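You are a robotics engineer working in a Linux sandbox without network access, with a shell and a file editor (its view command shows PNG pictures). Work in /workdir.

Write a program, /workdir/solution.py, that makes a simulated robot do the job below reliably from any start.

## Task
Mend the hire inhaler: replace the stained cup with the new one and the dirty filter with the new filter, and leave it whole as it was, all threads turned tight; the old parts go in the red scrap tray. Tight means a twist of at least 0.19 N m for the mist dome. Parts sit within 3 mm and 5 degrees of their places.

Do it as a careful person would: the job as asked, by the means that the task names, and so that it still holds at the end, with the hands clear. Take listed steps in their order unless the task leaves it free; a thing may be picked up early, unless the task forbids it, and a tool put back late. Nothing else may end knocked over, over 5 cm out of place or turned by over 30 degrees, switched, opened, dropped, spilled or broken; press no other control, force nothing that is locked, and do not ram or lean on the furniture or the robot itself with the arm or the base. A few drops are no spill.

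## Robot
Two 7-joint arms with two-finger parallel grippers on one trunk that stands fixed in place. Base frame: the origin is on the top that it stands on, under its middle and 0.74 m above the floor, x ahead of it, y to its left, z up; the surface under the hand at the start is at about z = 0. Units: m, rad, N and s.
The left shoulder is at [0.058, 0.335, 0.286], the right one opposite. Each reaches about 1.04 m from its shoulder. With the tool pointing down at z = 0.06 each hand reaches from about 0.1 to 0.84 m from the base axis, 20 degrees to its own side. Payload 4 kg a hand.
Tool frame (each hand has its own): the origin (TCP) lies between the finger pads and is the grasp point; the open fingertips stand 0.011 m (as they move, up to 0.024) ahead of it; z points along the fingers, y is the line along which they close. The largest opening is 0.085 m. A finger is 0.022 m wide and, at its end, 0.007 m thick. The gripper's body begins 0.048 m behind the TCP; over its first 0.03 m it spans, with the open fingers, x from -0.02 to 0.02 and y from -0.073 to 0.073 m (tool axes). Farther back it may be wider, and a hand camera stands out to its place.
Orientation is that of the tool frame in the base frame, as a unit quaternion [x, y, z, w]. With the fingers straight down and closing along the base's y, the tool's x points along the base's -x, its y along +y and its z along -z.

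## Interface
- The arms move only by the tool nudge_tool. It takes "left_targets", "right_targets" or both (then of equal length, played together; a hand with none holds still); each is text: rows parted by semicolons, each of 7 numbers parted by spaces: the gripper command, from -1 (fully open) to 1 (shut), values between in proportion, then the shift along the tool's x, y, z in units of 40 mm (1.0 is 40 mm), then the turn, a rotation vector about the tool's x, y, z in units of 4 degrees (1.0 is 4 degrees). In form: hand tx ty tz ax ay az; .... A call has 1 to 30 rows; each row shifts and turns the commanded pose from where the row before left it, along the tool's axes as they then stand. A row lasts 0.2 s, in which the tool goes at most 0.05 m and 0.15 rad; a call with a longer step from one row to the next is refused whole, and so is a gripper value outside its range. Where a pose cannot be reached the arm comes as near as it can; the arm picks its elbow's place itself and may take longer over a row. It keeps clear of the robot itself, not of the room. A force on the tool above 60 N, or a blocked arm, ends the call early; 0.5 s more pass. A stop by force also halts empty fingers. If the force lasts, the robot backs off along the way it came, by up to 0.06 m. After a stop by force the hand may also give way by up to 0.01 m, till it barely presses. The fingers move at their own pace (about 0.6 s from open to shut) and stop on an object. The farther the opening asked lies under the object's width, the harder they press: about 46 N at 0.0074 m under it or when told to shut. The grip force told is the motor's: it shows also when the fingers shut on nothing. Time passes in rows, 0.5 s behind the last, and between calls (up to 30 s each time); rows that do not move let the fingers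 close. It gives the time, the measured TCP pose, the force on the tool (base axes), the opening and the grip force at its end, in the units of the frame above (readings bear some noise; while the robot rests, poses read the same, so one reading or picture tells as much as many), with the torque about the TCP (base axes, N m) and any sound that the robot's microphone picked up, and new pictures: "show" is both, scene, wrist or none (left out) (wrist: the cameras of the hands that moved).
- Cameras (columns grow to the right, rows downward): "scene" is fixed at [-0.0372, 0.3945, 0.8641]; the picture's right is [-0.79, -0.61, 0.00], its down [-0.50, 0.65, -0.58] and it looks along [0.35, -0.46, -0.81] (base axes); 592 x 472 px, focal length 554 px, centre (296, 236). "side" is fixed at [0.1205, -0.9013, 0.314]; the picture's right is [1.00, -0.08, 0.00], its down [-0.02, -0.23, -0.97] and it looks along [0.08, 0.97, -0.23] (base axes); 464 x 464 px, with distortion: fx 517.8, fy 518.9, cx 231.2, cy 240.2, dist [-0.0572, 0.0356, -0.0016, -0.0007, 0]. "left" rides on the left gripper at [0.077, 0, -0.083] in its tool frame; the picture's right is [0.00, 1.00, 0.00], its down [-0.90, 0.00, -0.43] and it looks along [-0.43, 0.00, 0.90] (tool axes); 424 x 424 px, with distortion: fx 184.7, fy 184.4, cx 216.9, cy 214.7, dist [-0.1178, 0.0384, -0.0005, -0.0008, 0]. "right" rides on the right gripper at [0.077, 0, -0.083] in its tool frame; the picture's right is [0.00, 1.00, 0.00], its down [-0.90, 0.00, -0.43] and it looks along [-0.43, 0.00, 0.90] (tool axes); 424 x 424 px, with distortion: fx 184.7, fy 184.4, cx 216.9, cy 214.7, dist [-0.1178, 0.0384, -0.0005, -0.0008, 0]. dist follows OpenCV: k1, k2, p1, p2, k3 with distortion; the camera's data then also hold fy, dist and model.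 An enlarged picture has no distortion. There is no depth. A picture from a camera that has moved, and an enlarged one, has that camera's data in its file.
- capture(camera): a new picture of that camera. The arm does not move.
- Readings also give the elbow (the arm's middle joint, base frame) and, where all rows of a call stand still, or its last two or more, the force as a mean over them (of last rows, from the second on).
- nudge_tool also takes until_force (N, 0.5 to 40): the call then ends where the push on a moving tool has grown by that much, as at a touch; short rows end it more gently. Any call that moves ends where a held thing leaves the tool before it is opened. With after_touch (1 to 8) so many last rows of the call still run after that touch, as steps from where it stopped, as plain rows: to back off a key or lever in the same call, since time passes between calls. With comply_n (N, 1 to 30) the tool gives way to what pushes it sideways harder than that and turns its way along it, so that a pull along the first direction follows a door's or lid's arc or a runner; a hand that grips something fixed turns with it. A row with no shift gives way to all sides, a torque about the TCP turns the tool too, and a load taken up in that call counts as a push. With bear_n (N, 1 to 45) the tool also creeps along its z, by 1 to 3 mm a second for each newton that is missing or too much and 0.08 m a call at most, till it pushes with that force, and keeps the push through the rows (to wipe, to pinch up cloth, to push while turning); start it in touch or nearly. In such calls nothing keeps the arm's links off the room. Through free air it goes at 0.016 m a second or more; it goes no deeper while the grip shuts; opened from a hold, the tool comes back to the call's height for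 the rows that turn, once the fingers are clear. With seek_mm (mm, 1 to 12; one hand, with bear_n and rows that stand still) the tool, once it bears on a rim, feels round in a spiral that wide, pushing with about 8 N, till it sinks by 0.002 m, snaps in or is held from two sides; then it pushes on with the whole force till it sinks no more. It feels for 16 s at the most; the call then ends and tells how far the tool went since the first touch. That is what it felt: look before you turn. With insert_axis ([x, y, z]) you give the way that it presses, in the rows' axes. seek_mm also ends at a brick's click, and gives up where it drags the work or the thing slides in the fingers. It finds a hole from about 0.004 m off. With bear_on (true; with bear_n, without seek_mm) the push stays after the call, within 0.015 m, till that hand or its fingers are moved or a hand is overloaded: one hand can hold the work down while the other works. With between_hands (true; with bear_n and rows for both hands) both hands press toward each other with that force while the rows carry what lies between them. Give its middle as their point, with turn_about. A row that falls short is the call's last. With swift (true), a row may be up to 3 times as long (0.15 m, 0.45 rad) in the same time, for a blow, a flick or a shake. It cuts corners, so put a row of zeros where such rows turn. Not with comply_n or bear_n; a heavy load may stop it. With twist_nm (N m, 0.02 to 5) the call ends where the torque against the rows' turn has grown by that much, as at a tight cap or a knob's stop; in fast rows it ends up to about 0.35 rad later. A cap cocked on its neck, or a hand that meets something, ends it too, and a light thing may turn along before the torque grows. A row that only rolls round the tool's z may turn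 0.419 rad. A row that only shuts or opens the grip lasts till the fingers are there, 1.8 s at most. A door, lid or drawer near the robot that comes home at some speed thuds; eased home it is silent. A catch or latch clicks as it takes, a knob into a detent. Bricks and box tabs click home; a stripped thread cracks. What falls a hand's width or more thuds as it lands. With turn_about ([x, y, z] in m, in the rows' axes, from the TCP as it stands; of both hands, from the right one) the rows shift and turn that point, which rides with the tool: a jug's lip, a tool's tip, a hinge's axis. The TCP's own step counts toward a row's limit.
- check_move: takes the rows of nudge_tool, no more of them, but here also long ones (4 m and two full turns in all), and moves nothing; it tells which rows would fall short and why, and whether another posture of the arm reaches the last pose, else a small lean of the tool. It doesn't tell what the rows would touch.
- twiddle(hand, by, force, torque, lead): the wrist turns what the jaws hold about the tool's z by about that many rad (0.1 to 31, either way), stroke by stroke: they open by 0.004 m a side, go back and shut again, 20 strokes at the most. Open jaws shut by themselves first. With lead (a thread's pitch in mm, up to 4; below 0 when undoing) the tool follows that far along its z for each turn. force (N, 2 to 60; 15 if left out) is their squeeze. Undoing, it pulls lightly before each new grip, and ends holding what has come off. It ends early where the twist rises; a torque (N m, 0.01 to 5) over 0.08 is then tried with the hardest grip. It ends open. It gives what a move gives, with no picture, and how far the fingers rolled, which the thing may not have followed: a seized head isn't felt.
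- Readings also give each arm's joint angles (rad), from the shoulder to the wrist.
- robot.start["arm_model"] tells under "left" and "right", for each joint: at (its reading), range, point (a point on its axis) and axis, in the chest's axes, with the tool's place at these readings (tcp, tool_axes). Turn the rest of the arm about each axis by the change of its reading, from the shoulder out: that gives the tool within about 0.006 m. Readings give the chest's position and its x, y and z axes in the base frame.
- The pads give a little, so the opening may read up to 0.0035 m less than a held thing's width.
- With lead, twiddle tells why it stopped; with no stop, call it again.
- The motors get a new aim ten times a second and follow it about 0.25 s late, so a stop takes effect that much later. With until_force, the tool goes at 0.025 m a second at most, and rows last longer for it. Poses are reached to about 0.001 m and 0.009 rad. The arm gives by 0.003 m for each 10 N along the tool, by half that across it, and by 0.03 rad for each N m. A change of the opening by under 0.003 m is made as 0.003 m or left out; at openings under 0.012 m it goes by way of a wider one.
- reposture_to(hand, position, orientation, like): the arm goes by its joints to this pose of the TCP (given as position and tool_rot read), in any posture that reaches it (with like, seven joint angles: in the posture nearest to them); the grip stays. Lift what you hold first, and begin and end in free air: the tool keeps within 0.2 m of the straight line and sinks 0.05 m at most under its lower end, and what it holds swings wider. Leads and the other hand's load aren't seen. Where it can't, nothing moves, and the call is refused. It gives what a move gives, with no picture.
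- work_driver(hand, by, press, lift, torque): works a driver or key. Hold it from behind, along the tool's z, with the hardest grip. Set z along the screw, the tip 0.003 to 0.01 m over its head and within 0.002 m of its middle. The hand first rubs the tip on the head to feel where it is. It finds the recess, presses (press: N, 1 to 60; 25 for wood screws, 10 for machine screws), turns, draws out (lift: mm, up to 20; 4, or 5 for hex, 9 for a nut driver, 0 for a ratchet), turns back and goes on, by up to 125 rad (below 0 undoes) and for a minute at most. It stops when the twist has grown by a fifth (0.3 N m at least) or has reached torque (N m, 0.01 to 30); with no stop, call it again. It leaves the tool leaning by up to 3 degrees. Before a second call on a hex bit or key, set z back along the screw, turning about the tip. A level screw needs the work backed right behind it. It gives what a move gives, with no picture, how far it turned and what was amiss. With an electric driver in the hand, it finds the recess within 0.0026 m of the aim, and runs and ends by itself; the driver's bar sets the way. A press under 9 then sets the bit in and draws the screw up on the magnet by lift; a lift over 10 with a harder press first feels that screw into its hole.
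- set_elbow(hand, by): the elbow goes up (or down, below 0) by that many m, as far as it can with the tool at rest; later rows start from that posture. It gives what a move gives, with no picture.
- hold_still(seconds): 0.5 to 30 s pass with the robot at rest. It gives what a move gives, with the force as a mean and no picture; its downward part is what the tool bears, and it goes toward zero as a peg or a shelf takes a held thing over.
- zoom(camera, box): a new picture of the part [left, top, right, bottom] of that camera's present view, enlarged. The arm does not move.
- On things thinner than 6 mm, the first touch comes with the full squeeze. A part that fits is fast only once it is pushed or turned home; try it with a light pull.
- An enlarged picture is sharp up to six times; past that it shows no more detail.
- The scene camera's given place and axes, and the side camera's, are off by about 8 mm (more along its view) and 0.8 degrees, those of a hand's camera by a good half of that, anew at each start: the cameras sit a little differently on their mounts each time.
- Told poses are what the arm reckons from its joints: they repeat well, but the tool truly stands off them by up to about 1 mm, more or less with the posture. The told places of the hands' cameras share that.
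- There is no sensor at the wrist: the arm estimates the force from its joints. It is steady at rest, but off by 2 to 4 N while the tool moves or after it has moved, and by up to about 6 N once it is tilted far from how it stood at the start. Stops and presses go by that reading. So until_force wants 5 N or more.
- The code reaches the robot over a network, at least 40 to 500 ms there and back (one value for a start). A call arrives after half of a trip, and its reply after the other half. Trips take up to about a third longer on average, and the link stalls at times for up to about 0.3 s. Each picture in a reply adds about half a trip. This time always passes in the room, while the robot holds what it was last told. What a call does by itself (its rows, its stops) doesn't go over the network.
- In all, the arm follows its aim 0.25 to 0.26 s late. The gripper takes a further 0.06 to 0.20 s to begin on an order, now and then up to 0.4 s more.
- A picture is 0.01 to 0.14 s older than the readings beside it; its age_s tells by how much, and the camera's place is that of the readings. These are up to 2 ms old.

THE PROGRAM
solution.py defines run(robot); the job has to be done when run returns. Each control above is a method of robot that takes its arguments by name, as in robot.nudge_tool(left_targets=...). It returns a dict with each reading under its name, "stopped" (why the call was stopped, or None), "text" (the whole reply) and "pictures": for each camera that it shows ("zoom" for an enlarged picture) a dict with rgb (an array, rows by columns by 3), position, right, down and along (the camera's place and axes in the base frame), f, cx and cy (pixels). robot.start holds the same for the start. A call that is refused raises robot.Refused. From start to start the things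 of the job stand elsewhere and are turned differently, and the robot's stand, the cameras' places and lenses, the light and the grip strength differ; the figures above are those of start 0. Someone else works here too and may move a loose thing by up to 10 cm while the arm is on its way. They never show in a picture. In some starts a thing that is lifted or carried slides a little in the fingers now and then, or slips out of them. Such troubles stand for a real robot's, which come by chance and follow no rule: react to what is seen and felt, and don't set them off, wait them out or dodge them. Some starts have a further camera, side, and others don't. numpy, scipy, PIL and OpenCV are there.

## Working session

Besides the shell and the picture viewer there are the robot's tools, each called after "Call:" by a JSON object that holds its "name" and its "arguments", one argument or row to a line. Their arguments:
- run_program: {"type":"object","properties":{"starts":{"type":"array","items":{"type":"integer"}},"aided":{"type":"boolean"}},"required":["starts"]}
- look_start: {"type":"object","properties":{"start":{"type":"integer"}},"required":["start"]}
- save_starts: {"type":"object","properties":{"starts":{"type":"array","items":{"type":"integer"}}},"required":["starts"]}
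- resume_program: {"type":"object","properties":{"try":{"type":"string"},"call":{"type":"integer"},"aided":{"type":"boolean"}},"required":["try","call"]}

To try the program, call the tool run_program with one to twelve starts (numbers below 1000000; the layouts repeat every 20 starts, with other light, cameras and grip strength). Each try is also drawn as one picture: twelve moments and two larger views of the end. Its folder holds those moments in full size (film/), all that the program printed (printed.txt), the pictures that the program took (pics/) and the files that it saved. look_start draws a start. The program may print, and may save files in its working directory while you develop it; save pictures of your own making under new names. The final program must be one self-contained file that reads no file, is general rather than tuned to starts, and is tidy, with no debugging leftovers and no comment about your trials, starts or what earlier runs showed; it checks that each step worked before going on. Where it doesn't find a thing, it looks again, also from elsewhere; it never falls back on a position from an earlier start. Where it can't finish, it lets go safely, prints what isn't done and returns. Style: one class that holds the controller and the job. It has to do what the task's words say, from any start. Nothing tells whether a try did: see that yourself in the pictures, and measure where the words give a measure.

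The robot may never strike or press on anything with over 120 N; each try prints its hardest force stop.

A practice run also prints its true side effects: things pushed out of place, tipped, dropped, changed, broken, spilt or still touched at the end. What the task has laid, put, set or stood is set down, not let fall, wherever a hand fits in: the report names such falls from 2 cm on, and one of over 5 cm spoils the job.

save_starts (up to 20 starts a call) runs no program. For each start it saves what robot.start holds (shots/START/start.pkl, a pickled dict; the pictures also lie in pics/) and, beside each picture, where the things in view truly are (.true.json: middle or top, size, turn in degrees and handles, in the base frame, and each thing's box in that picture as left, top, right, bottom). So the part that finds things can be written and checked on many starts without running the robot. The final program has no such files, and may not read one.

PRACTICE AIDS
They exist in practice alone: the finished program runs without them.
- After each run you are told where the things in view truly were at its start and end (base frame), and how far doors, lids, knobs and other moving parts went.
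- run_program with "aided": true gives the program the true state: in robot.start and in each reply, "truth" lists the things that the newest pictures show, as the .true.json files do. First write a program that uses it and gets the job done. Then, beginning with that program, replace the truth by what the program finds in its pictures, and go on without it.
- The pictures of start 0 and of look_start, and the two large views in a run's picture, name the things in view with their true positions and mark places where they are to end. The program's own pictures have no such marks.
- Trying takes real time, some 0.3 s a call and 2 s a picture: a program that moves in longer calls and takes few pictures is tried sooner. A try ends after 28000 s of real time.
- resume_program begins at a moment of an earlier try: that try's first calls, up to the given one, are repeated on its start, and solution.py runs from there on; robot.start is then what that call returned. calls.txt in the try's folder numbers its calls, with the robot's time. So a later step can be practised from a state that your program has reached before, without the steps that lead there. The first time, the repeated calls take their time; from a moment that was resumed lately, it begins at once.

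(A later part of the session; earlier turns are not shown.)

```bash
cd /workdir && sed -n 520,1060p solution.py
```

```text
    """Points along the sides of a level rectangle."""
    steps = np.linspace(-0.9, 0.9, 5)
    square = np.vstack([lattice(steps, [-1, 1], [1]).reshape(-1, 3), lattice([-1, 1], steps, [1]).reshape(-1, 3)])
    return square * [half_x, half_y, level]


def leaflet_border(beyond):
    flat = border(LEAFLET_HALF[0] + beyond, LEAFLET_HALF[1] + beyond, 0) + [0, LEAFLET_HALF[1], 0]
    return Rotation.from_euler("x", np.pi / 2 - LEAFLET_LEAN).apply(flat) + [0, 0.005, 0]


# Patterns of the large things: points where a colour is wanted, or with a weight below 0, is not.
INHALER_PATTERN = [("white", border(0.098, 0.058, 0.045), 0.7), ("white", border(0.113, 0.073, 0.045), -0.7),
                   ("blue", BUILD[WELL].at + 0.025 * rim(UP, 12) + 0.06 * UP, 0.6), ("blue", BUILD[SOCKET].at + [[0, 0, 0.075]], 0.2)]
TRAY_PATTERN = [("red", border(0.069, 0.049, 0.024), 1.0), ("red", border(0.081, 0.061, 0.028), -1.0)]
LEAFLET_PATTERN = [("white", leaflet_border(-0.01), 0.7), ("white", leaflet_border(-0.07), 0.3), ("white", leaflet_border(0.012), -0.7)]


def locate(views, pattern):
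    """The place and yaw at which a large thing's pattern suits the views best."""
    volumes = {colour: votes(views, colour, ROOM) ** 2 for colour in {entry[0] for entry in pattern}}
    poses = lattice(np.arange(0.0, 0.75, 0.02), np.arange(-0.56, 0.57, 0.02), YAWS).reshape(-1, 3)
    chance = np.random.default_rng(0)
    for reach in np.geomspace(0.02, 0.001, 9):
        at, ahead, aside = (values[:, None] for values in (poses * [1, 1, 0], heading(poses[:, 2]), heading(poses[:, 2] + np.pi / 2)))
        matches = sum(weight * in_cells(volumes[colour], at + points[:, :1] * ahead + points[:, 1:2] * aside + points * UP).mean(1)
                      for colour, points, weight in pattern)
        best = poses[np.argsort(-matches)[:100]]
        poses = np.repeat(best, 40, axis=0) + chance.uniform(-reach, reach, (4000, 3)) * [1, 1, 7]
    return Record(at=best[0] * [1, 1, 0], yaw=best[0, 2], match=matches.max())


def shown(views, colour, points):
    """For each point, how well the view that suits best shows a colour there."""
    return np.max([sample(ndimage.minimum_filter(likeness(view, colour), 3), project(view, points)) for view in views], axis=0)


def colour_share(views, part):
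    """How much of a band round a part has its colour, on the side that is turned to each of some views."""
    build, round_it, shares = BUILD[part.name], rim(part.axis, 24), []
    levels = np.linspace(0.003, 0.013, 5) + (part.name != DOME) * (build.height - 0.015)
    for view in views:
        facing = round_it[np.argsort(round_it @ (part.foot - view.position))[:7]]
        points = part.foot + levels[:, None, None] * part.axis + 0.95 * build.radius * facing
        shares.append(sample(likeness(view, build.colour), project(view, points)))
    return np.mean(shares)


def right_way_round(view, part):
    """From -0.5 to 0.5: whether the end of a part that faces the camera shows a dark bore just if it should."""
    build, facing = BUILD[part.name], unit(view.position - middle(part)) @ part.axis
    radii = np.append(np.linspace(0.003, 0.012, 6), build.radius - 0.0013)[:, None, None]
    light = sample(tints(view.rgb)[..., 2], project(view, (top_of(part) if facing > 0 else part.foot) + radii * rim(part.axis, 24)))
    hollow = np.clip((np.median(light[-1]) - np.median(light[:-1])) / 0.22 - 1, -1, 1)
    return hollow * build.bore * (facing - np.clip(facing, -0.5, 0.5))


class InhalerMender:
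    """Drives the two arms and does the repair. A step that goes wrong raises RuntimeError and is begun anew."""

    def __init__(self, robot):
        self.robot = robot
        self.readings = dict(robot.start)
        self.sounds = []
        self.asked = {hand: WIDEST for hand in HANDS}
        self.aim = {hand: (self.tcp(hand), self.axes(hand)) for hand in HANDS}
        self.held = {hand: None for hand in HANDS}
        self.touching = {hand: False for hand in HANDS}
        self.mount_errors, self.table_tints = {}, {}
        self.dead_ends = {hand: [] for hand in HANDS}
        self.rounds = 0
        self.parts, self.last_seen = {}, {}
        self.seated, self.fallen = {DOME, CAP, OLD_CUP, OLD_FILTER}, set()
        self.inhaler = self.tray = self.leaflet = self.overview = self.clutter = None

    # ---- Talking to the robot ----

    def call(self, control, **arguments):
        try:
            reply = getattr(self.robot, control)(**arguments)
        except self.robot.Refused as refusal:
            raise RuntimeError(f"the robot refused {control}: {refusal}") from refusal
        self.readings.update(reply)
        self.sounds += re.findall("snap|pop", " ".join(re.findall("heard:.*", reply["text"])))
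        return reply

    def tcp(self, hand):
        return np.array(self.readings[hand + "_position"])

    def axes(self, hand):
        return Rotation.from_quat(self.readings[hand + "_tool_rot"]).as_matrix()

    def opening(self, hand):
        return self.readings[hand + "_opening"]

    def force(self, hand):
        return np.array(self.readings[hand + "_ft_force"])

    def twist(self, hand):
        return self.readings[hand + "_torque"][2]

    def holds(self, hand, width):
        return self.opening(hand) > self.asked[hand] + 0.002 and abs(self.opening(hand) - width) < 0.006

    def rows(self, hand, tcps, axes):
        """The rows that lead from the commanded pose through the given poses."""
        grip = np.clip(1 - 2 * self.asked[hand] / WIDEST, -1, 1)
        rows, (last_tcp, last_axes) = [], self.aim[hand]
        for tcp, turned in zip(tcps, axes):
            shift = (tcp - last_tcp) @ last_axes / 0.04
            turn = Rotation.from_matrix(last_axes.T @ turned).as_rotvec(degrees=True) / 4
            rows.append(" ".join(f"{value:.5f}" for value in (grip, *shift, *turn)))
            last_tcp, last_axes = tcp, turned
        return rows

    def reckon(self, hand, doubt=0.0):
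        """Draws the reckoned command toward the measured pose, which scatters round it by half a millimetre."""
        tcp, axes = self.aim[hand]
        turn = Rotation.from_matrix(self.axes(hand).T @ axes).as_rotvec()
        self.aim[hand] = (self.tcp(hand) + np.clip(doubt * (tcp - self.tcp(hand)), -0.0006, 0.0006),
                          self.axes(hand) @ Rotation.from_rotvec(doubt * turn).as_matrix())

    def follow(self, hand, tcps, axes, **options):
        """Goes through poses, one to a row, and tells whether it got to the last."""
        rows, way, stopped = self.rows(hand, tcps, axes), tcps[-1] - self.aim[hand][0], False
        while rows and not stopped:
            reply = self.call("nudge_tool", **{hand + "_targets": ";".join(rows[:30])}, **options)
            rows, stopped = rows[30:], reply["stopped"] or "out of reach" in reply["text"]
        self.aim[hand] = tcps[-1], axes[-1]
        if stopped and "on the row's line" in reply["text"] and "until_force" in options:
            self.aim[hand] = tcps[-1] + dot(self.tcp(hand) - tcps[-1], unit(way)) * unit(way), axes[-1]
        elif stopped or "bear_n" in options:
            self.reckon(hand)
        elif not self.touching[hand]:
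            self.reckon(hand, np.clip(1 - length(way) / 0.3, 0.3, 0.7))
        load = self.held[hand]
        if load and (not self.holds(hand, load.width) or "left the tool" in reply["text"]):
            self.held[hand] = None
            self.fallen |= {load.name} - self.seated
            self.lose(in_room(load, self.tcp(hand), self.axes(hand)))
            raise RuntimeError(f"the {load.name} slipped out of the fingers")
        return not stopped

    def in_reach(self, hand, tcps, axes):
        rows = ";".join(self.rows(hand, tcps, axes))
        return "fall short" not in self.call("check_move", **{hand + "_targets": rows})["text"]

    def line(self, hand, tcp, axes=None, step=0.02):
        start, start_axes = self.aim[hand]
        turn = np.zeros(3) if axes is None else Rotation.from_matrix(start_axes.T @ axes).as_rotvec()
        count = int(max(length(tcp - start) / step, length(turn) / 0.12) - 1e-6) + 1
        shares = np.arange(1, count + 1)[:, None] / count
        return start + shares * (tcp - start), start_axes @ Rotation.from_rotvec(shares * turn).as_matrix()

    def move(self, hand, tcp, axes=None, step=0.02, **options):
        return self.follow(hand, *self.line(hand, tcp, axes, step), **options)

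    def rise(self, hand, by, step=0.02):
        self.touching[hand] = False
        self.move(hand, self.aim[hand][0] + by * UP, None, step)

    def stay(self, hand, rows, **options):
        tcp, axes = self.aim[hand]
        return self.follow(hand, [tcp] * rows, [axes] * rows, **options)

    def set_jaws(self, hand, opening):
        self.asked[hand] = opening
        self.stay(hand, 1)

    def gives_way(self, hand, force):
        """Pushes down with about that force, and tells whether the hand sank."""
        before = self.tcp(hand)[2]
        self.move(hand, np.append(self.aim[hand][0][:2], before - force * GIVE), step=0.002)
        return before - self.tcp(hand)[2] > 0.45 * force * GIVE

    def comes_off(self, hand, most):
        """Pulls up harder and harder, up to that force, and tells whether the part in the fingers came along."""
        before, (tcp, axes) = self.tcp(hand)[2], self.aim[hand]
        for lift in np.arange(0.002, most * GIVE + 0.009, 0.0015):
            self.move(hand, tcp + lift * UP, axes, 0.001)
            if self.tcp(hand)[2] > before + 0.003 and self.force(hand)[2] > -6:
                return True
            if self.force(hand)[2] < -most:
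                break
        self.move(hand, self.aim[hand][0] + self.force(hand)[2] * GIVE * UP, axes, 0.002)
        return False

    def ease(self, hand):
        """Takes the push off the hand."""
        if self.tcp(hand)[2] > self.aim[hand][0][2] + 0.001:
            self.move(hand, np.append(self.aim[hand][0][:2], self.tcp(hand)[2]), step=0.002)

    def lower(self, hand, height, push=7):
        """Feels its way straight down to a height, and tells how far above it the hand was held up."""
        self.touching[hand] = True
        for _ in range(4):
            arrived = self.move(hand, np.append(self.aim[hand][0][:2], height), step=0.004, until_force=push)
            if arrived or self.tcp(hand)[2] < height + 0.0035 or not self.gives_way(hand, push + 4):
                break
        self.ease(hand)
        return self.tcp(hand)[2] - height

    # ---- Keeping clear ----

    def gap(self, hand, points, ignore=()):
        """Distance from points to the nearest thing that this hand could meet."""
        other = OTHER[hand]
        gaps = [trunk_gap(points) - 0.004, arm_gap(points, other, *rest_pose(other), elbow_up(other, *rest_pose(other)).elbow)]
        if "table" not in ignore:
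            gaps.append(points[..., 2] + 0.003)
        if "other arm" not in ignore:
            gaps.append(arm_gap(points, other, self.tcp(other), self.axes(other), np.array(self.readings[other + "_elbow"])))
        if self.inhaler and "inhaler" not in ignore:
            gaps.append(box_gap(to_local(self.inhaler, points) - BODY_HALF[2] * UP, BODY_HALF - 0.004) - 0.004)
        if self.inhaler and "seats" not in ignore:
            local = to_local(self.inhaler, points)
            gaps += [cylinder_gap(local, seat.at, UP, seat.radius - 0.0015, 0, seat.height) for seat in (BUILD[WELL], BUILD[SOCKET])]
        if self.tray:
            local = to_local(self.tray, points) - TRAY_HALF[2] * UP
            gaps.append(np.maximum(box_gap(local, TRAY_HALF), -box_gap(local[..., :2], TRAY_HALF[:2] - 0.006)))
        if self.leaflet:
            gaps.append(leaflet_gap(to_local(self.leaflet, points)) - 0.005)
        if self.clutter is not None and "clutter" not in ignore:
            gaps.append(np.maximum(in_cells(self.clutter, points), points[..., 2] - CLUTTER_TOP))
        return np.min(gaps + [part_gap(points, part) for name, part in self.parts.items() if name not in ignore], axis=0)

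    def clearance(self, hand, tcps, axes, opening, load=None, ignore=()):
        """The free space round the hand, its load and the forearm, for each of some poses."""
        balls = hand_balls(opening)
        if load:
            balls = np.vstack([balls, load_balls(load)])
        arm = elbow_up(hand, tcps, axes)
        forearm = arm.wrist[:, None] + np.array([0.25, 0.5, 0.75, 1.0])[:, None] * (arm.elbow - arm.wrist)[:, None]
        radii = np.append(balls[:, 3], [0.055] * 4)
        return (self.gap(hand, np.concatenate([carried(balls, tcps, axes), forearm], 1), ignore) - radii).min(1)

    def own_clearance(self, hand, tcps, axes):
        """The free space round the hand as it is. A filter also keeps from over the mouthpiece, into which it could fall."""
        load = self.held[hand]
        free = self.clearance(hand, tcps, axes, max(self.opening(hand), self.asked[hand]), load)
        if load and load.name in FILTERS:
            free = np.minimum(free, length((tcps - self.seat_of(DOME))[:, :2]) - 0.02)
        return free

    def misgiving(self, hand, tcps, axes):
        """A cost for poses like those to which the hand has found no way before."""
        return sum(np.exp(-(length(tcps - tcp) / 0.15) ** 2 - ((axes - turned) ** 2).sum((-2, -1)) / 0.5) for tcp, turned in self.dead_ends[hand])

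    def awkwardness(self, hand, tcps, axes, opening, ignore=()):
        """A cost for working at each of some poses, infinite where the hand doesn't fit or reach."""
        stops = (tcps, tcps + 0.05 * UP)
        free = np.minimum(*(self.clearance(hand, stop, axes, opening, None, (*ignore, "other arm")) for stop in stops))
        low, high = (elbow_up(hand, stop, axes) for stop in stops)
        room = np.minimum(low.room, high.room)
        cost = (100 * np.maximum(0.02 - free, 0) + 3 * np.maximum(0.3 - room, 0) + 2 * np.maximum(0.4 - low.flex, 0)
                + 4 * np.maximum(length((tcps - SHOULDER[hand])[:, :2]) - 0.5, 0) + 10 * self.misgiving(hand, tcps, axes)
                + 2 * np.arccos(np.minimum(-axes[:, 2, 2], 1)) + 0.05 * abs(low.joints[:, 6]))
        return np.where((free > 0.002) & (room > 0), cost, np.inf)

    def clear_routes(self, hand, tcp, axes):
        """Routes by way of two stops that touch nothing: the short and roomy ones first, then the narrow ones."""
        ends = np.array([stance_of(hand, self.tcp(hand), self.axes(hand)), stance_of(hand, tcp, axes)])
        rolled = -SIDE[hand] * self.readings[hand + "_joint angles"][6]
        ends[0, 2] = rolled + wrap(ends[0, 2] - rolled)
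        end_tcps, end_axes = pose_of(hand, ends)
        end_free = self.own_clearance(hand, end_tcps, end_axes) - 0.002
        end_arm = elbow_up(hand, end_tcps, end_axes)
        least_room, least_flex = min(0.0, *end_arm.room - 0.01), min(0.3, *end_arm.flex * 0.7)

        def passable(start, end, count, wanted):
            tcps, turned = pose_of(hand, np.linspace(start, end, count))
< truncated lines 272-296 >
...] = False
        for tries in range(3):
            if tries == 2 and self.resting(OTHER[hand]) and not self.resting(hand):
                self.unfold(hand)
            elif tries:
                self.call("set_elbow", hand=hand, by=0.2)
                self.reckon(hand)
            for _, (tcps, turned) in zip(range(8), self.clear_routes(hand, tcp, axes)):
                if self.in_reach(hand, *paced(tcps, turned, 30)):
                    if self.follow(hand, *paced(tcps, turned)):
                        return
                    break
        self.dead_ends[hand].append((tcp, axes))
        raise RuntimeError(f"the {hand} hand finds no clear way")

    def unfold(self, hand):
        """Brings the arm, high over everything, to its rest pose with the elbow on top."""
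        tcp, axes = rest_pose(hand)
        self.rise(hand, 0.37 - self.tcp(hand)[2], 0.04)
        self.call("reposture_to", hand=hand, position=(tcp + 0.03 * UP).tolist(),
                  orientation=Rotation.from_matrix(axes).as_quat().tolist(), like=elbow_up(hand, tcp, axes).joints.tolist())
        self.reckon(hand)
        self.move(hand, tcp, axes)

    def resting(self, hand):
        return length(self.tcp(hand) - rest_pose(hand)[0]) < 0.04

    def withdraw(self, hand):
        if not self.resting(hand):
            self.travel(hand, *rest_pose(hand))
            angles = self.readings[hand + "_joint angles"]
            if abs(angles[2]) > 0.35 or angles[5] < 0:
                self.unfold(hand)

    # ---- Looking ----

    def lens(self, hand, picture):
        """A picture's camera, with its place corrected by what is known of how it sits on its mount."""
        told = np.array(picture["position"]), np.column_stack([picture["right"], picture["down"], picture["along"]])
        view = Record(hand=hand, told=told, rgb=picture["rgb"], dist=picture.get("dist", np.zeros(5)),
                      centre=np.array([picture["cx"], picture["cy"]]), focal=np.array([picture["f"], picture.get("fy", picture["f"])]),
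                      tcp=self.tcp(hand), tool=self.axes(hand), table=self.table_tints.get(hand))
        return remount(view, self.mount_errors.get(hand, np.zeros(6)))

    def picture(self, hand, points=None, margin=0.0):
        """A picture from the hand's camera: the whole of it, or the part round some points enlarged."""
        if points is None:
            return self.lens(hand, self.call("capture", camera=hand)["pictures"][hand])
        start = self.robot.start
        first = self.lens(hand, start["pictures"][hand])
        points = (np.atleast_2d(points)[:, None] + margin * rim(UP, 8)).reshape(-1, 3)
        as_at_start = Rotation.from_quat(start[hand + "_tool_rot"]).apply((points - self.tcp(hand)) @ self.axes(hand))
        pixels = project(first, start[hand + "_position"] + as_at_start)
        whole = np.array(first.rgb.shape[1::-1])
        size = int(np.clip(np.ptp(pixels, axis=0).max(), whole.min() / 6, whole.min()))
        corner = np.clip((pixels.min(0) + pixels.max(0) - size) / 2, 0, whole - size).astype(int)
        return self.lens(hand, self.call("zoom", camera=hand, box=[*corner.tolist(), *(corner + size).tolist()])["pictures"]["zoom"])

    def vantage(self, hand, point, options, slope=0.0, lowest=0.0):
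        """The pose, with the first axes that will do, from which the camera sees a point best: near, and that far from the vertical."""
        slants, distances = pairs(np.radians(np.arange(-12.0, 29.0, 4.0)), np.arange(0.13, 0.45, 0.02))
        rays, places = np.column_stack([-np.sin(slants), 0 * slants, np.cos(slants)]), []
        for rank, axes in enumerate(options):
            tcps = point - (CAMERA_AT + distances[:, None] * rays) @ axes.T
            turned = np.broadcast_to(axes, (len(tcps), 3, 3))
            sight = self.gap(hand, point - np.linspace(0.04, 0.12, 9)[:, None, None] * rays @ axes.T, ("clutter",)).min(0)
            cost = (0.015 * rank + distances + 0.2 * abs(slants + yaw_and_lean(axes)[1] - slope) + 10 * np.maximum(0.015 - sight, 0)
                    + 30 * np.maximum(0.015 - self.own_clearance(hand, tcps, turned), 0) + 30 * np.maximum(lowest - tcps[:, 2], 0)
                    + 20 * np.maximum(0.03 - elbow_up(hand, tcps, turned).room, 0) + 0.5 * self.misgiving(hand, tcps, turned))
            places.append(Record(cost=cost.min(), tcp=tcps[cost.argmin()], axes=axes))
            if cost.min() < 0.25:
                break
        return min(places, key=lambda place: place.cost)

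    def peer(self, hand, points, axes, margin):
        """A close view of some points from above, with the hand turned as given if it can be."""
        points, (yaw, lean) = np.atleast_2d(points), yaw_and_lean(axes)
        options = tool_axes(*pairs(yaw + np.array([0, -0.5, 0.5]), [np.clip(lean, -0.3, 0.3), 0.0, -0.2, 0.2]))
        place = self.vantage(hand, np.append(points[:, :2].mean(0), points[:, 2].max()), options)
        self.travel(hand, place.tcp, place.axes)
        return self.picture(hand, points, margin)

    def handiest(self, point):
        """Makes way for the hand that has the most freedom over a point, and tells which it is."""
        hand = min(HANDS, key=lambda hand: abs(length((point - SHOULDER[hand])[:2]) - 0.46) + 0.03 * self.resting(hand))
        self.withdraw(OTHER[hand])
        return hand

    def walk_round(self, point, margin):
        """Slanting views of a point from three sides, with the fingers higher than any part can stand."""
        hand, views = self.handiest(point), []
        for side in bearing_of(hand, point) + np.array([-2.0, 0.0, 2.0]):
            options = tool_axes(*pairs(side + np.array([0, -0.3, 0.3, -0.6, 0.6, -1.0, 1.0]), [0.35, 0.1, -0.15]))
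            place = self.vantage(hand, point + 0.02 * UP, options, 0.65, 0.175)
            if place.cost < 0.8:
                self.travel(hand, place.tcp, place.axes)
                views.append(self.picture(hand, point, margin))
        return views

    def overlook(self, hand):
        """Pictures of the table from several places high above it, which differ from one time to the next."""
        self.withdraw(OTHER[hand])
        views = []
        for x, y in ((0.47, 0.44), (0.62, 0.1), (0.36, 0.06), (0.16, -0.16)):
            eye = np.array([x, y * SIDE[hand], 0.41])
            axes = tool_axes(bearing_of(hand, eye), -0.2)
            stance = stance_of(hand, eye - axes @ CAMERA_AT, axes) + np.sin(2.0 * self.rounds) * np.array([0, 0.06, -0.3, 0, 0])
            self.travel(hand, *pose_of(hand, stance))
            if self.asked[hand] < WIDEST:
                self.set_jaws(hand, WIDEST)
            views.append(self.picture(hand))
        tint = self.table_tints.setdefault(hand, table_tint(views))
        for view in views:
            view.table = tint
        return views

    # ---- Finding things ----

    def survey(self):
        for hand in HANDS:
            self.unfold(hand)
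        self.look_over(NEW_CUP, NEW_FILTER)
        for hand in sorted(HANDS, key=self.resting):
            self.calibrate(hand)
        for view in self.overview:
            remount(view, self.mount_errors[view.hand])
        self.take_stock(NEW_CUP, NEW_FILTER)

    def look_over(self, *names):
        self.overview = [view for hand in sorted(HANDS, key=self.resting) for view in self.overlook(hand)]
        self.rounds += 1
        self.take_stock(*names)

    def take_stock(self, *names):
        """Finds the large things and the named parts in the pictures from above."""
        inhaler, tray, leaflet = (locate(self.overview, pattern) for pattern in (INHALER_PATTERN, TRAY_PATTERN, LEAFLET_PATTERN))
        if inhaler.match < 0.3 or tray.match < 0.2:
            raise RuntimeError("the inhaler or the tray is not to be seen")
        if not self.inhaler or length(inhaler.at - self.inhaler.at) + 0.06 * abs(wrap(inhaler.yaw - self.inhaler.yaw)) > 0.009:
            self.place_inhaler(inhaler.at, inhaler.yaw)
        self.tray, self.leaflet = tray, leaflet if leaflet.match > 0.2 else None
        for name in names:
            for spot in self.sightings(name)[:1]:
                self.parts[name] = standing(name, spot)
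        self.map_clutter()

    def map_clutter(self):
        """Maps the distance to whatever else hides the table before the robot, be it low or tall."""
        floor = ROOM[:, :, :1]
        known = (self.gap(HANDS[0], floor + 0.01 * UP, ("table", "clutter")) < 0.025) | (self.level(floor) > 0) | (floor[..., 0] < 0.06)
        bare = shown(self.overview, "table", ROOM[:, :, :3]).max(2, keepdims=True) > 0.4
        self.clutter = ndimage.distance_transform_edt(known | bare | (ROOM[..., 2] > 0.07) & self.nothing_tall(floor)) * CELL - 0.025

    def nothing_tall(self, spots):
        """Whether the table shows through the air over each of some spots."""
        air = spots[..., None, :] * [1, 1, 0] + np.linspace(0.045, 0.135, 10)[:, None] * UP
        clear = shown(self.overview, "table", air.reshape(len(air), -1, 3)).reshape(air.shape[:-1]) > 0.4
        return (clear.sum(-1) > 1) | (self.level(spots) > 0)

    def level(self, points):
        """The height of what a thing would rest on at some points."""
        return sum(height * (box_gap(to_local(frame, points)[..., :2], half[:2]) < 0)
                   for frame, half, height in ((self.inhaler, BODY_HALF, BODY_TOP), (self.tray, TRAY_HALF, TRAY_FLOOR)))

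    def beneath(self, points):
        return points * [1, 1, 0] + self.level(points)[..., None] * UP

    def seat_of(self, name):
        return to_base(self.inhaler, BUILD[BUILD[name].seat].at + BUILD[name].sits * UP)

    def place_inhaler(self, at, yaw):
        self.inhaler = Record(at=at * [1, 1, 0], yaw=yaw)
        self.parts.update({name: standing(name, self.seat_of(name)) for name in self.seated})

    def align(self, seat, point):
        """Corrects the inhaler's pose by where one of its seats is seen."""
        span = point - self.seat_of(DOME)
        turned = Record(at=np.zeros(3), yaw=self.inhaler.yaw if seat == WELL else np.arctan2(span[1], span[0]))
        self.place_inhaler(point - to_base(turned, BUILD[seat].at), turned.yaw)

    def calibrate(self, hand):
        """Finds how the hand's camera sits on its mount, from views of the cap and the mouthpiece from all sides."""
        self.withdraw(OTHER[hand])
        marks = self.parts[CAP], self.parts[DOME]
        tops = np.array([top_of(mark) for mark in marks])
        above, aside = np.append(tops.mean(0)[:2], 0.19), 0.05 * heading(self.inhaler.yaw)
        bearing, looks = bearing_of(hand, above), []
        for shift, roll in ((0.07 * UP + aside, -1.2), (0, -2.3), (0, -0.8), (0, 0.8), (0.07 * UP - aside, 1.2), (0, 2.3)):
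            self.travel(hand, above + shift, tool_axes(bearing + roll, 0.0))
            view = self.picture(hand, tops, 0.035)
            looks += [(view, 0), (view, 1)]
        looks += [(self.peer(hand, tops[0], tool_axes(bearing + roll, 0.0), 0.04), 0) for roll in (2.1, 0.0, -2.1)]
        sightings = [(view, index, project(view, top_of(fit([view], marks[index], 0.016)))) for view, index in looks]
        error, (cap, dome), misses = mount_error(sightings, tops)
        if np.percentile(misses, 75) > 0.001 or abs(length(cap - dome) - length(BUILD[SOCKET].at - BUILD[WELL].at)) > 0.003:
            raise RuntimeError(f"the {hand} camera's views of the inhaler don't agree")
        self.mount_errors[hand] = error
        self.align(WELL, np.append(dome, 0))
        self.align(SOCKET, np.append(cap, 0))

    def sightings(self, name):
        """Places where something of a part's size hides the ground in every picture from above, the likeliest first."""
        build, step = BUILD[name], 0.004
        spots = self.beneath(lattice(np.arange(-0.14, 0.8, step), np.arange(-0.65, 0.65, step), [0.0])[:, :, 0])
        points, size = spots + 0.012 * UP, build.radius / step
        grounds = [(colour, spots[..., 2] == level) for colour, level in (("table", 0), ("red", TRAY_FLOOR), ("white", BODY_TOP))]
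        in_one, in_most = (sum(count(self.overview, colour, points) * where for colour, where in grounds) for count in (shown, votes))
        unknown = ndimage.grey_opening((1 - in_one) * (self.gap(HANDS[0], points, (name, "table", "clutter")) > 0.002), 3)
        fullness = ndimage.gaussian_filter(unknown, 0.7 * size) - 2 * ndimage.gaussian_filter(unknown, 2.5 * size)
        hue = ndimage.gaussian_filter(votes(self.overview, build.colour, points), 0.5 * size)
        merit = fullness * (0.3 + hue) * np.minimum(ndimage.gaussian_filter(in_most, 2.5 * size) / 0.45, 1)
        peaks = (fullness == ndimage.maximum_filter(fullness, 11)) & (merit > 0.05) & self.nothing_tall(spots)
        return list(spots[peaks][np.argsort(-merit[peaks])])

    def likely_poses(self, name, spot, reach):
        """A spread of the poses in which a part may have come to rest near a spot: on an end, on its side or askew."""
        chance, count = np.random.default_rng(self.rounds), 60000
        kinds = chance.choice(4, count, p=[0.1, 0.05, 0.45, 0.4])
        rises = np.choose(kinds, [1, -1, np.cos(DOME_TILT) * (name == DOME), chance.uniform(-1, 1, count)])[:, None]
        axes = rises * UP + np.sqrt(1 - rises ** 2) * heading(chance.uniform(-np.pi, np.pi, count))
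        points = self.beneath(spot + chance.uniform(-reach, reach, (count, 3)))
        points[:, 2] += (points[:, 2] > 0) * np.maximum(chance.uniform(-0.03, 0.04, count), 0)
        return resting_on(name, points, axes)

    def find(self, name):
        """A part as last seen. If it is lost, looks where its colour shows, in its seat, where it was and on the inhaler."""
        if name in self.parts:
            return self.parts[name]
        self.look_over(name)
        build, seat = BUILD[name], self.seat_of(name)
        sighted = [(spot, 0.025) for spot in self.sightings(name)[:3]]
        unsighted = [self.last_seen[name]] if name in self.last_seen else []
        unsighted += [to_base(self.inhaler, np.array([along, 0, 0])) for along in (0.055, -0.055)]
        self.parts.pop(name, None)
        finds, least = [], 0.7 if name in FILTERS else 0.88
        for spot, reach in sighted[:1] + [(seat, 0.02)] + sighted[1:] + [(spot, 0.06) for spot in unsighted]:
            views = self.walk_round(self.beneath(spot) + 0.5 * build.height * UP, reach + 0.6 * build.height + 0.01)
            part = views and fit(views, self.likely_poses(name, spot, reach), 0.0005, 0.01, decoy=seat)
            if part and part.match > least and colour_share(views, part) > 0.13:
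                finds.append(max(part, end_for_end(views, part, seat),
                                 key=lambda pose: pose.match + sum(right_way_round(view, pose) for view in views)))
                if part.match > least + 0.15:
                    break
        if not finds:
            raise RuntimeError(f"the {name} is not to be found")
        self.note(max(finds, key=lambda part: part.match))
```

```bash
cd /workdir && sed -n 1060,1340p solution.py
```

```text
        self.note(max(finds, key=lambda part: part.match))
        self.map_clutter()
        return self.parts[name]

    def note(self, part):
        """Keeps a part's pose, set straight where it nearly is so, and whether it is in its seat."""
        name, axis = part.name, np.sign(part.axis[2]) * UP if abs(part.axis[2]) > np.cos(0.1) else part.axis
        if name in FILTERS and axis[2] < 0:
            axis = -axis
        centre = (part.foot + top_of(part)) / 2
        part = Record(name=name, foot=centre - BUILD[name].height / 2 * axis, axis=axis)
        off, settled = part.foot - self.seat_of(name), resting_on(name, self.beneath(centre), axis)
        if axis[2] == 1 and length(off[:2]) < 0.008 and abs(off[2]) < BUILD[name].proud + 0.001:
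            self.seated.add(name)
        elif length(settled.foot - part.foot) < 0.004:
            part = settled
        self.parts[name] = part

    def lose(self, part):
        self.parts.pop(part.name, None)
        self.seated.discard(part.name)
        self.last_seen[part.name] = middle(part)

    def recognise(self, view, name, reach, least=0.55):
        """Finds a part in a view, near where it is thought to be and the same way up; else it counts as lost."""
        part = fit([view], self.parts[name], reach, 0.2, slides=(1, 1, 0), turns=UP)
        self.parts[name] = part
        if part.match < least or right_way_round(view, part) < -0.1:
            self.lose(part)
        return self.parts.get(name)

    def examine(self, hand, name, axes):
        part = self.parts[name]
        return self.recognise(self.peer(hand, [part.foot, top_of(part)], axes, BUILD[name].radius + 0.025), name, 0.012)

    def measure_load(self, hand):
        """Looks how far the held part has slid in the fingers. The pads squash a filter to an oval."""
        tcp, axes = self.tcp(hand), self.axes(hand)
        part = in_room(self.held[hand], tcp, axes)
        view = self.picture(hand, [part.foot, top_of(part)], BUILD[part.name].radius + 0.01)
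        squash = axes @ np.diag([1, 0.75 if part.name in FILTERS else 1, 1]) @ axes.T
        view.position, view.axes = tcp + np.linalg.solve(squash, view.position - tcp), squash @ view.axes
        found = fit([view], part, 0.008, slides=UP)
        if found.match < 0.3:
            raise RuntimeError(f"the {part.name} sits askew in the fingers")
        self.held[hand] = in_tool(found, tcp, axes, self.held[hand].width)

    def measure_seat(self, hand, name, axes):
        seat = standing(name, to_base(self.inhaler, BUILD[name].at))
        found = fit([self.peer(hand, top_of(seat), axes, 0.045)], seat, 0.012, slides=(1, 1, 0))
        if found.match < 0.5:
            self.miss(hand, "inhaler")
        self.align(name, found.foot)

    def measure_tray(self, hand, axes):
        tray = locate([self.peer(hand, self.tray.at + 0.13 * UP, axes, 0.07)], TRAY_PATTERN)
        if tray.match < 0.35:
            self.miss(hand, "tray")
        self.tray = tray

    def miss(self, hand, thing):
        """Frees the hand and looks for a large thing that has gone from its place."""
        if self.held[hand]:
            self.park(hand)
        self.look_over()
        raise RuntimeError(f"the {thing} was not where it had been")

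    def is_bare(self, hand, placing):
        """Whether the table is bare round a spot, as far as the held part lets it be seen."""
        view = self.peer(hand, placing.spot + 0.04 * UP, placing.axes, 0.06)
        points = placing.spot + np.linspace(0.005, 0.05, 10)[:, None, None] * rim(UP, 36)
        seen = part_gap(np.linspace(view.position, points, 40), in_room(self.held[hand], view.tcp, view.tool)).min(0) > 0.015
        return np.mean(seen & (sample(1 - likeness(view, "table"), project(view, points)) > 0.9)) < 0.02

    # ---- Handling parts ----

    def free_spots(self, hand, near):
        """Places on the bare table with room round them, well apart, the handiest first."""
        xs, ys = pairs(np.arange(0.08, 0.56, 0.02), np.arange(-0.36, 0.37, 0.02))
        spots = np.column_stack([xs, ys, 0 * xs])
        room = elbow_up(hand, spots + 0.03 * UP, tool_axes(bearing_of(hand, spots), 0.0)).room
        space = np.min([self.gap(hand, spots + 0.02 * UP, ("other arm", "table")), self.gap(hand, spots + 0.15 * UP, ("other arm",)) - 0.02], axis=0)
        cost = length(spots - near) + 10 * np.maximum(0.085 - space, 0) + 2 * np.maximum(0.25 - room, 0)
        chosen = []
        for index in cost.argsort():
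            if space[index] > 0.05 and all(length(spots[index] - spot) > 0.05 for spot in chosen):
                chosen.append(spots[index])
        return chosen[:20]

    def tray_spots(self, hand, name):
        """Places on the tray's floor that keep clear of its walls and of what lies in it."""
        alongs, acrosses = pairs([-0.025, 0.025, -0.042, 0.042], [0, -0.02, 0.02])
        spots = to_base(self.tray, np.column_stack([alongs, acrosses, 0 * alongs + TRAY_FLOOR]))
        return spots[self.gap(hand, spots + 0.01 * UP, (name, "other arm", "table")) > BUILD[name].height / 2 + 0.006]

    def best_placing(self, hand, load, spots, erect=True, ignore=()):
        """The handiest pose for resting a load on one of some spots: upright, or else lying so that the next grip can right it."""
        best = Record(cost=np.inf, axes=None)
        for rank, spot in enumerate(spots):
            if 0.2 * rank < best.cost:
                tcps, axes = placings(load, spot)
                costs = 0.2 * rank + self.awkwardness(hand, tcps, axes, roomy(load.width), (load.name, *ignore))
                x, y, rise = (axes @ load.axis).T
                if erect and rise.min() < 0.9:
                    next_axes = tool_axes(np.arctan2(-y, -x), -0.85)
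                    next_costs = self.awkwardness(hand, 0 * tcps + spot + 0.03 * UP, next_axes, roomy(girth(load.name)), (load.name,))
                    costs += 20 * (1 - (abs(rise) if load.name in FILTERS else rise)) + (abs(rise) < 0.5) * np.minimum(next_costs, 10)
                if costs.min() < best.cost:
                    best = Record(cost=costs.min(), spot=spot, tcp=tcps[costs.argmin()], axes=axes[costs.argmin()])
        return best

    def best_grip(self, name, kinds, placing):
        """The handiest hand and pose for taking a part, given how it could then be placed."""
        part, options = self.parts[name], []
        for kind in kinds(part):
            for hand in HANDS:
                costs = kind.costs + 0.4 * self.resting(hand) + self.awkwardness(
                    hand, kind.tcps, kind.axes, roomy(kind.width), (name, "seats") if name in self.seated else (name,))
                options += [Record(cost=cost, hand=hand, axes=axes, offset=tcp - part.foot, width=kind.width)
                            for cost, tcp, axes in zip(costs, kind.tcps, kind.axes) if cost < np.inf]
        best, tried = Record(cost=np.inf), set()
        for grip in sorted(options, key=lambda grip: grip.cost):
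            load = in_tool(part, part.foot + grip.offset, grip.axes, grip.width)
            hold = (grip.hand, *load.axis.round(1))
            if grip.cost < best.cost and hold not in tried:
                tried.add(hold)
                grip.cost += placing(grip.hand, load).cost
                best = grip if grip.cost < best.cost else best
        return best

    def aim_at(self, name, choose):
        """Looks closely at a part from the pose that `choose` picks, till it lies as that pose assumes."""
        for _ in range(4):
            assumed, grip = self.parts[name], choose()
            if grip.cost == np.inf:
                self.coax(name)
                raise RuntimeError(f"neither hand could get at the {name}")
            self.withdraw(OTHER[grip.hand])
            self.asked[grip.hand] = roomy(grip.width)
            part = self.examine(grip.hand, name, grip.axes)
            if not part:
                break
            if name in self.seated:
                self.align(BUILD[name].seat, part.foot)
                self.parts[name] = part
            if length(part.foot - assumed.foot) < 0.006 and length(part.axis - assumed.axis) < 0.1:
                return grip
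        raise RuntimeError(f"the {name} is not where it was")

    def coax(self, name):
        """Draws a loose part that the jaws can't get round toward free space, with the fingertips astride its top."""
        part, grip = self.parts[name], self.best_grip(name, straddles, lambda *_: Record(cost=0.0))
        if grip.cost == np.inf or name in self.seated:
            return self.lose(part)
        hand, tcp, ways = grip.hand, part.foot + grip.offset, heading(YAWS)
        load, turned = in_tool(part, tcp, grip.axes, grip.width), np.tile(grip.axes, (len(ways), 1, 1))
        self.withdraw(OTHER[hand])
        self.asked[hand] = roomy(grip.width)
        free = sum(self.clearance(hand, tcp + far * ways, turned, self.asked[hand], load, (name, "table")) / far for far in (0.01, 0.02, 0.035))
        self.travel(hand, tcp + 0.035 * UP, grip.axes)
        self.move(hand, tcp + 0.025 * UP, grip.axes)
        self.lose(part)
        self.lower(hand, tcp[2] - 0.008, 6)
        self.move(hand, self.aim[hand][0] - 5 * GIVE * UP)
        self.move(hand, self.aim[hand][0] + 0.035 * ways[free.argmax()], step=0.003, until_force=8)
        self.rise(hand, 0.03, 0.005)

    def grasp(self, name, grip):
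        hand, seen, build = grip.hand, self.parts[name], BUILD[name]
        hover = np.append((seen.foot + grip.offset)[:2], load_balls(seen)[:, 2].max() + 0.031)
        self.travel(hand, hover + 0.015 * UP, grip.axes)
        self.move(hand, hover, grip.axes)
        part = self.recognise(self.picture(hand, [seen.foot, top_of(seen)], build.radius + 0.015), name, 0.003, 0.38)
        if not part:
            raise RuntimeError(f"the {name} is not where it was")
        part.foot = (part.foot + seen.foot) / 2
        tcp = part.foot + grip.offset
        self.move(hand, np.append(tcp[:2], hover[2] - 0.002))
        if self.lower(hand, tcp[2]) < 0.004:
            self.set_jaws(hand, max(grip.width - build.squeeze, 0.0))
        if not self.holds(hand, grip.width):
            self.lose(part)
            raise RuntimeError(f"the fingers didn't get round the {name}")
        self.held[hand] = in_tool(self.parts.pop(name), self.tcp(hand), self.axes(hand), grip.width)
        self.seated -= self.fallen & {name}
        self.fallen.discard(name)

    def lift(self, hand):
        """Raises a grasped part just clear of what it stood on, and on the inhaler clear of what it may cover."""
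        part = in_room(self.held[hand], self.tcp(hand), self.axes(hand))
        self.seated.discard(part.name)
        sunk = max(BUILD[DOME].mouth - load_balls(part)[:, 2].min(), 0) * (self.level(part.foot) == BODY_TOP)
        self.rise(hand, sunk + 0.012, 0.005)

    def release(self, hand):
        load, self.held[hand] = self.held[hand], None
        part = in_room(load, self.tcp(hand), self.axes(hand))
        if part.name in self.seated:
            part = standing(part.name, self.seat_of(part.name))
        else:
            part = resting_on(part.name, self.beneath((part.foot + top_of(part)) / 2), part.axis)
        self.note(part)
        self.set_jaws(hand, roomy(load.width))
        self.rise(hand, load_balls(part)[:, 2].max() + 0.042 - self.tcp(hand)[2], 0.012)

    def set_down(self, hand, placing):
        if placing.cost == np.inf:
            raise RuntimeError(f"there is no room to set the {self.held[hand].name} down")
        self.travel(hand, placing.tcp + 0.04 * UP, placing.axes)
        self.move(hand, placing.tcp + 0.032 * UP, placing.axes)
        if self.lower(hand, placing.tcp[2] - 0.006, 6) > 0.019:
            raise RuntimeError(f"something is in the way of the {self.held[hand].name}")
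        self.release(hand)

    def park(self, hand):
        """Stands what the hand holds on a bare place of the table."""
        spots = self.free_spots(hand, self.tcp(hand))
        placing = self.best_placing(hand, self.held[hand], spots)
        while placing.cost < np.inf and not self.is_bare(hand, placing):
            spots = [spot for spot in spots if length(spot - placing.spot) > 0.05]
            placing = self.best_placing(hand, self.held[hand], spots)
        self.set_down(hand, placing)

    def stand_free(self, name):
        """Moves a part that is hard to get at into the open, and turns it toward upright if it has fallen."""
        spots = {hand: self.free_spots(hand, self.parts[name].foot) for hand in HANDS}
        grip = self.aim_at(name, lambda: self.best_grip(name, other_grips, lambda hand, load: self.best_placing(hand, load, spots[hand])))
        self.grasp(name, grip)
        self.lift(grip.hand)
        self.park(grip.hand)

    def seat_placing(self, hand, load):
        covered = {DOME: NEW_CUP, CAP: NEW_FILTER}.get(load.name)
        return self.best_placing(hand, load, [self.seat_of(load.name)], ignore=("seats", covered))

    def take_for_seat(self, name):
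        """Picks a part up in such a way that it can go into its seat, and tells with which hand."""
        def choose():
            return self.best_grip(name, usual_grips, self.seat_placing)

        for _ in range(4):
            if upright(self.find(name)) and choose().cost < np.inf:
                grip = self.aim_at(name, choose)
                self.grasp(name, grip)
                return grip.hand
            self.stand_free(name)
        raise RuntimeError(f"the {name} can't be stood upright")

    def insert(self, hand):
        """Lowers the held part into its seat."""
        name = self.held[hand].name
        build = BUILD[name]
        for miss in ((0, 0), (0, 0), (0.0015, 0), (-0.0015, 0), (0, 0.0015), (0, -0.0015)):
            axes = self.seat_placing(hand, self.held[hand]).axes
            if axes is None:
                raise RuntimeError(f"the hand can't bring the {name} to its seat")
            self.measure_seat(hand, build.seat, axes)
            self.measure_load(hand)
            mouth = self.seat_of(name) - axes @ self.held[hand].foot + axes[:, :2] @ miss + (build.mouth - build.sits) * UP
            self.travel(hand, mouth + 0.012 * UP, axes)
            for above in (0.007, 0.003):
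                self.move(hand, mouth + above * UP, axes)
            self.measure_load(hand)
            if self.lower(hand, build.sits - axes[2] @ self.held[hand].foot - 0.001, 9) < build.proud + 0.001:
                self.seated.add(name)
                return
            self.rise(hand, mouth[2] + 0.014 - self.tcp(hand)[2], 0.005)
        raise RuntimeError(f"the {name} doesn't go into its seat")

    # ---- The dome's thread ----

    def free_rolls(self, hand, tcp):
        """The widest range of yaws through which the upright hand can roll about the dome."""
        yaws = bearing_of(hand, tcp) + np.linspace(-2.65, 2.65, 54)
        costs = self.awkwardness(hand, np.tile(tcp, (len(yaws), 1)), tool_axes(yaws, 0.0), roomy(girth(DOME)), (DOME, OLD_CUP, NEW_CUP, "seats"))
        runs, count = ndimage.label(costs < np.inf)
        if not count:
            return np.zeros(2)
        return yaws[runs == np.bincount(runs)[1:].argmax() + 1][[0, -1]]

    def yaw(self, hand):
```

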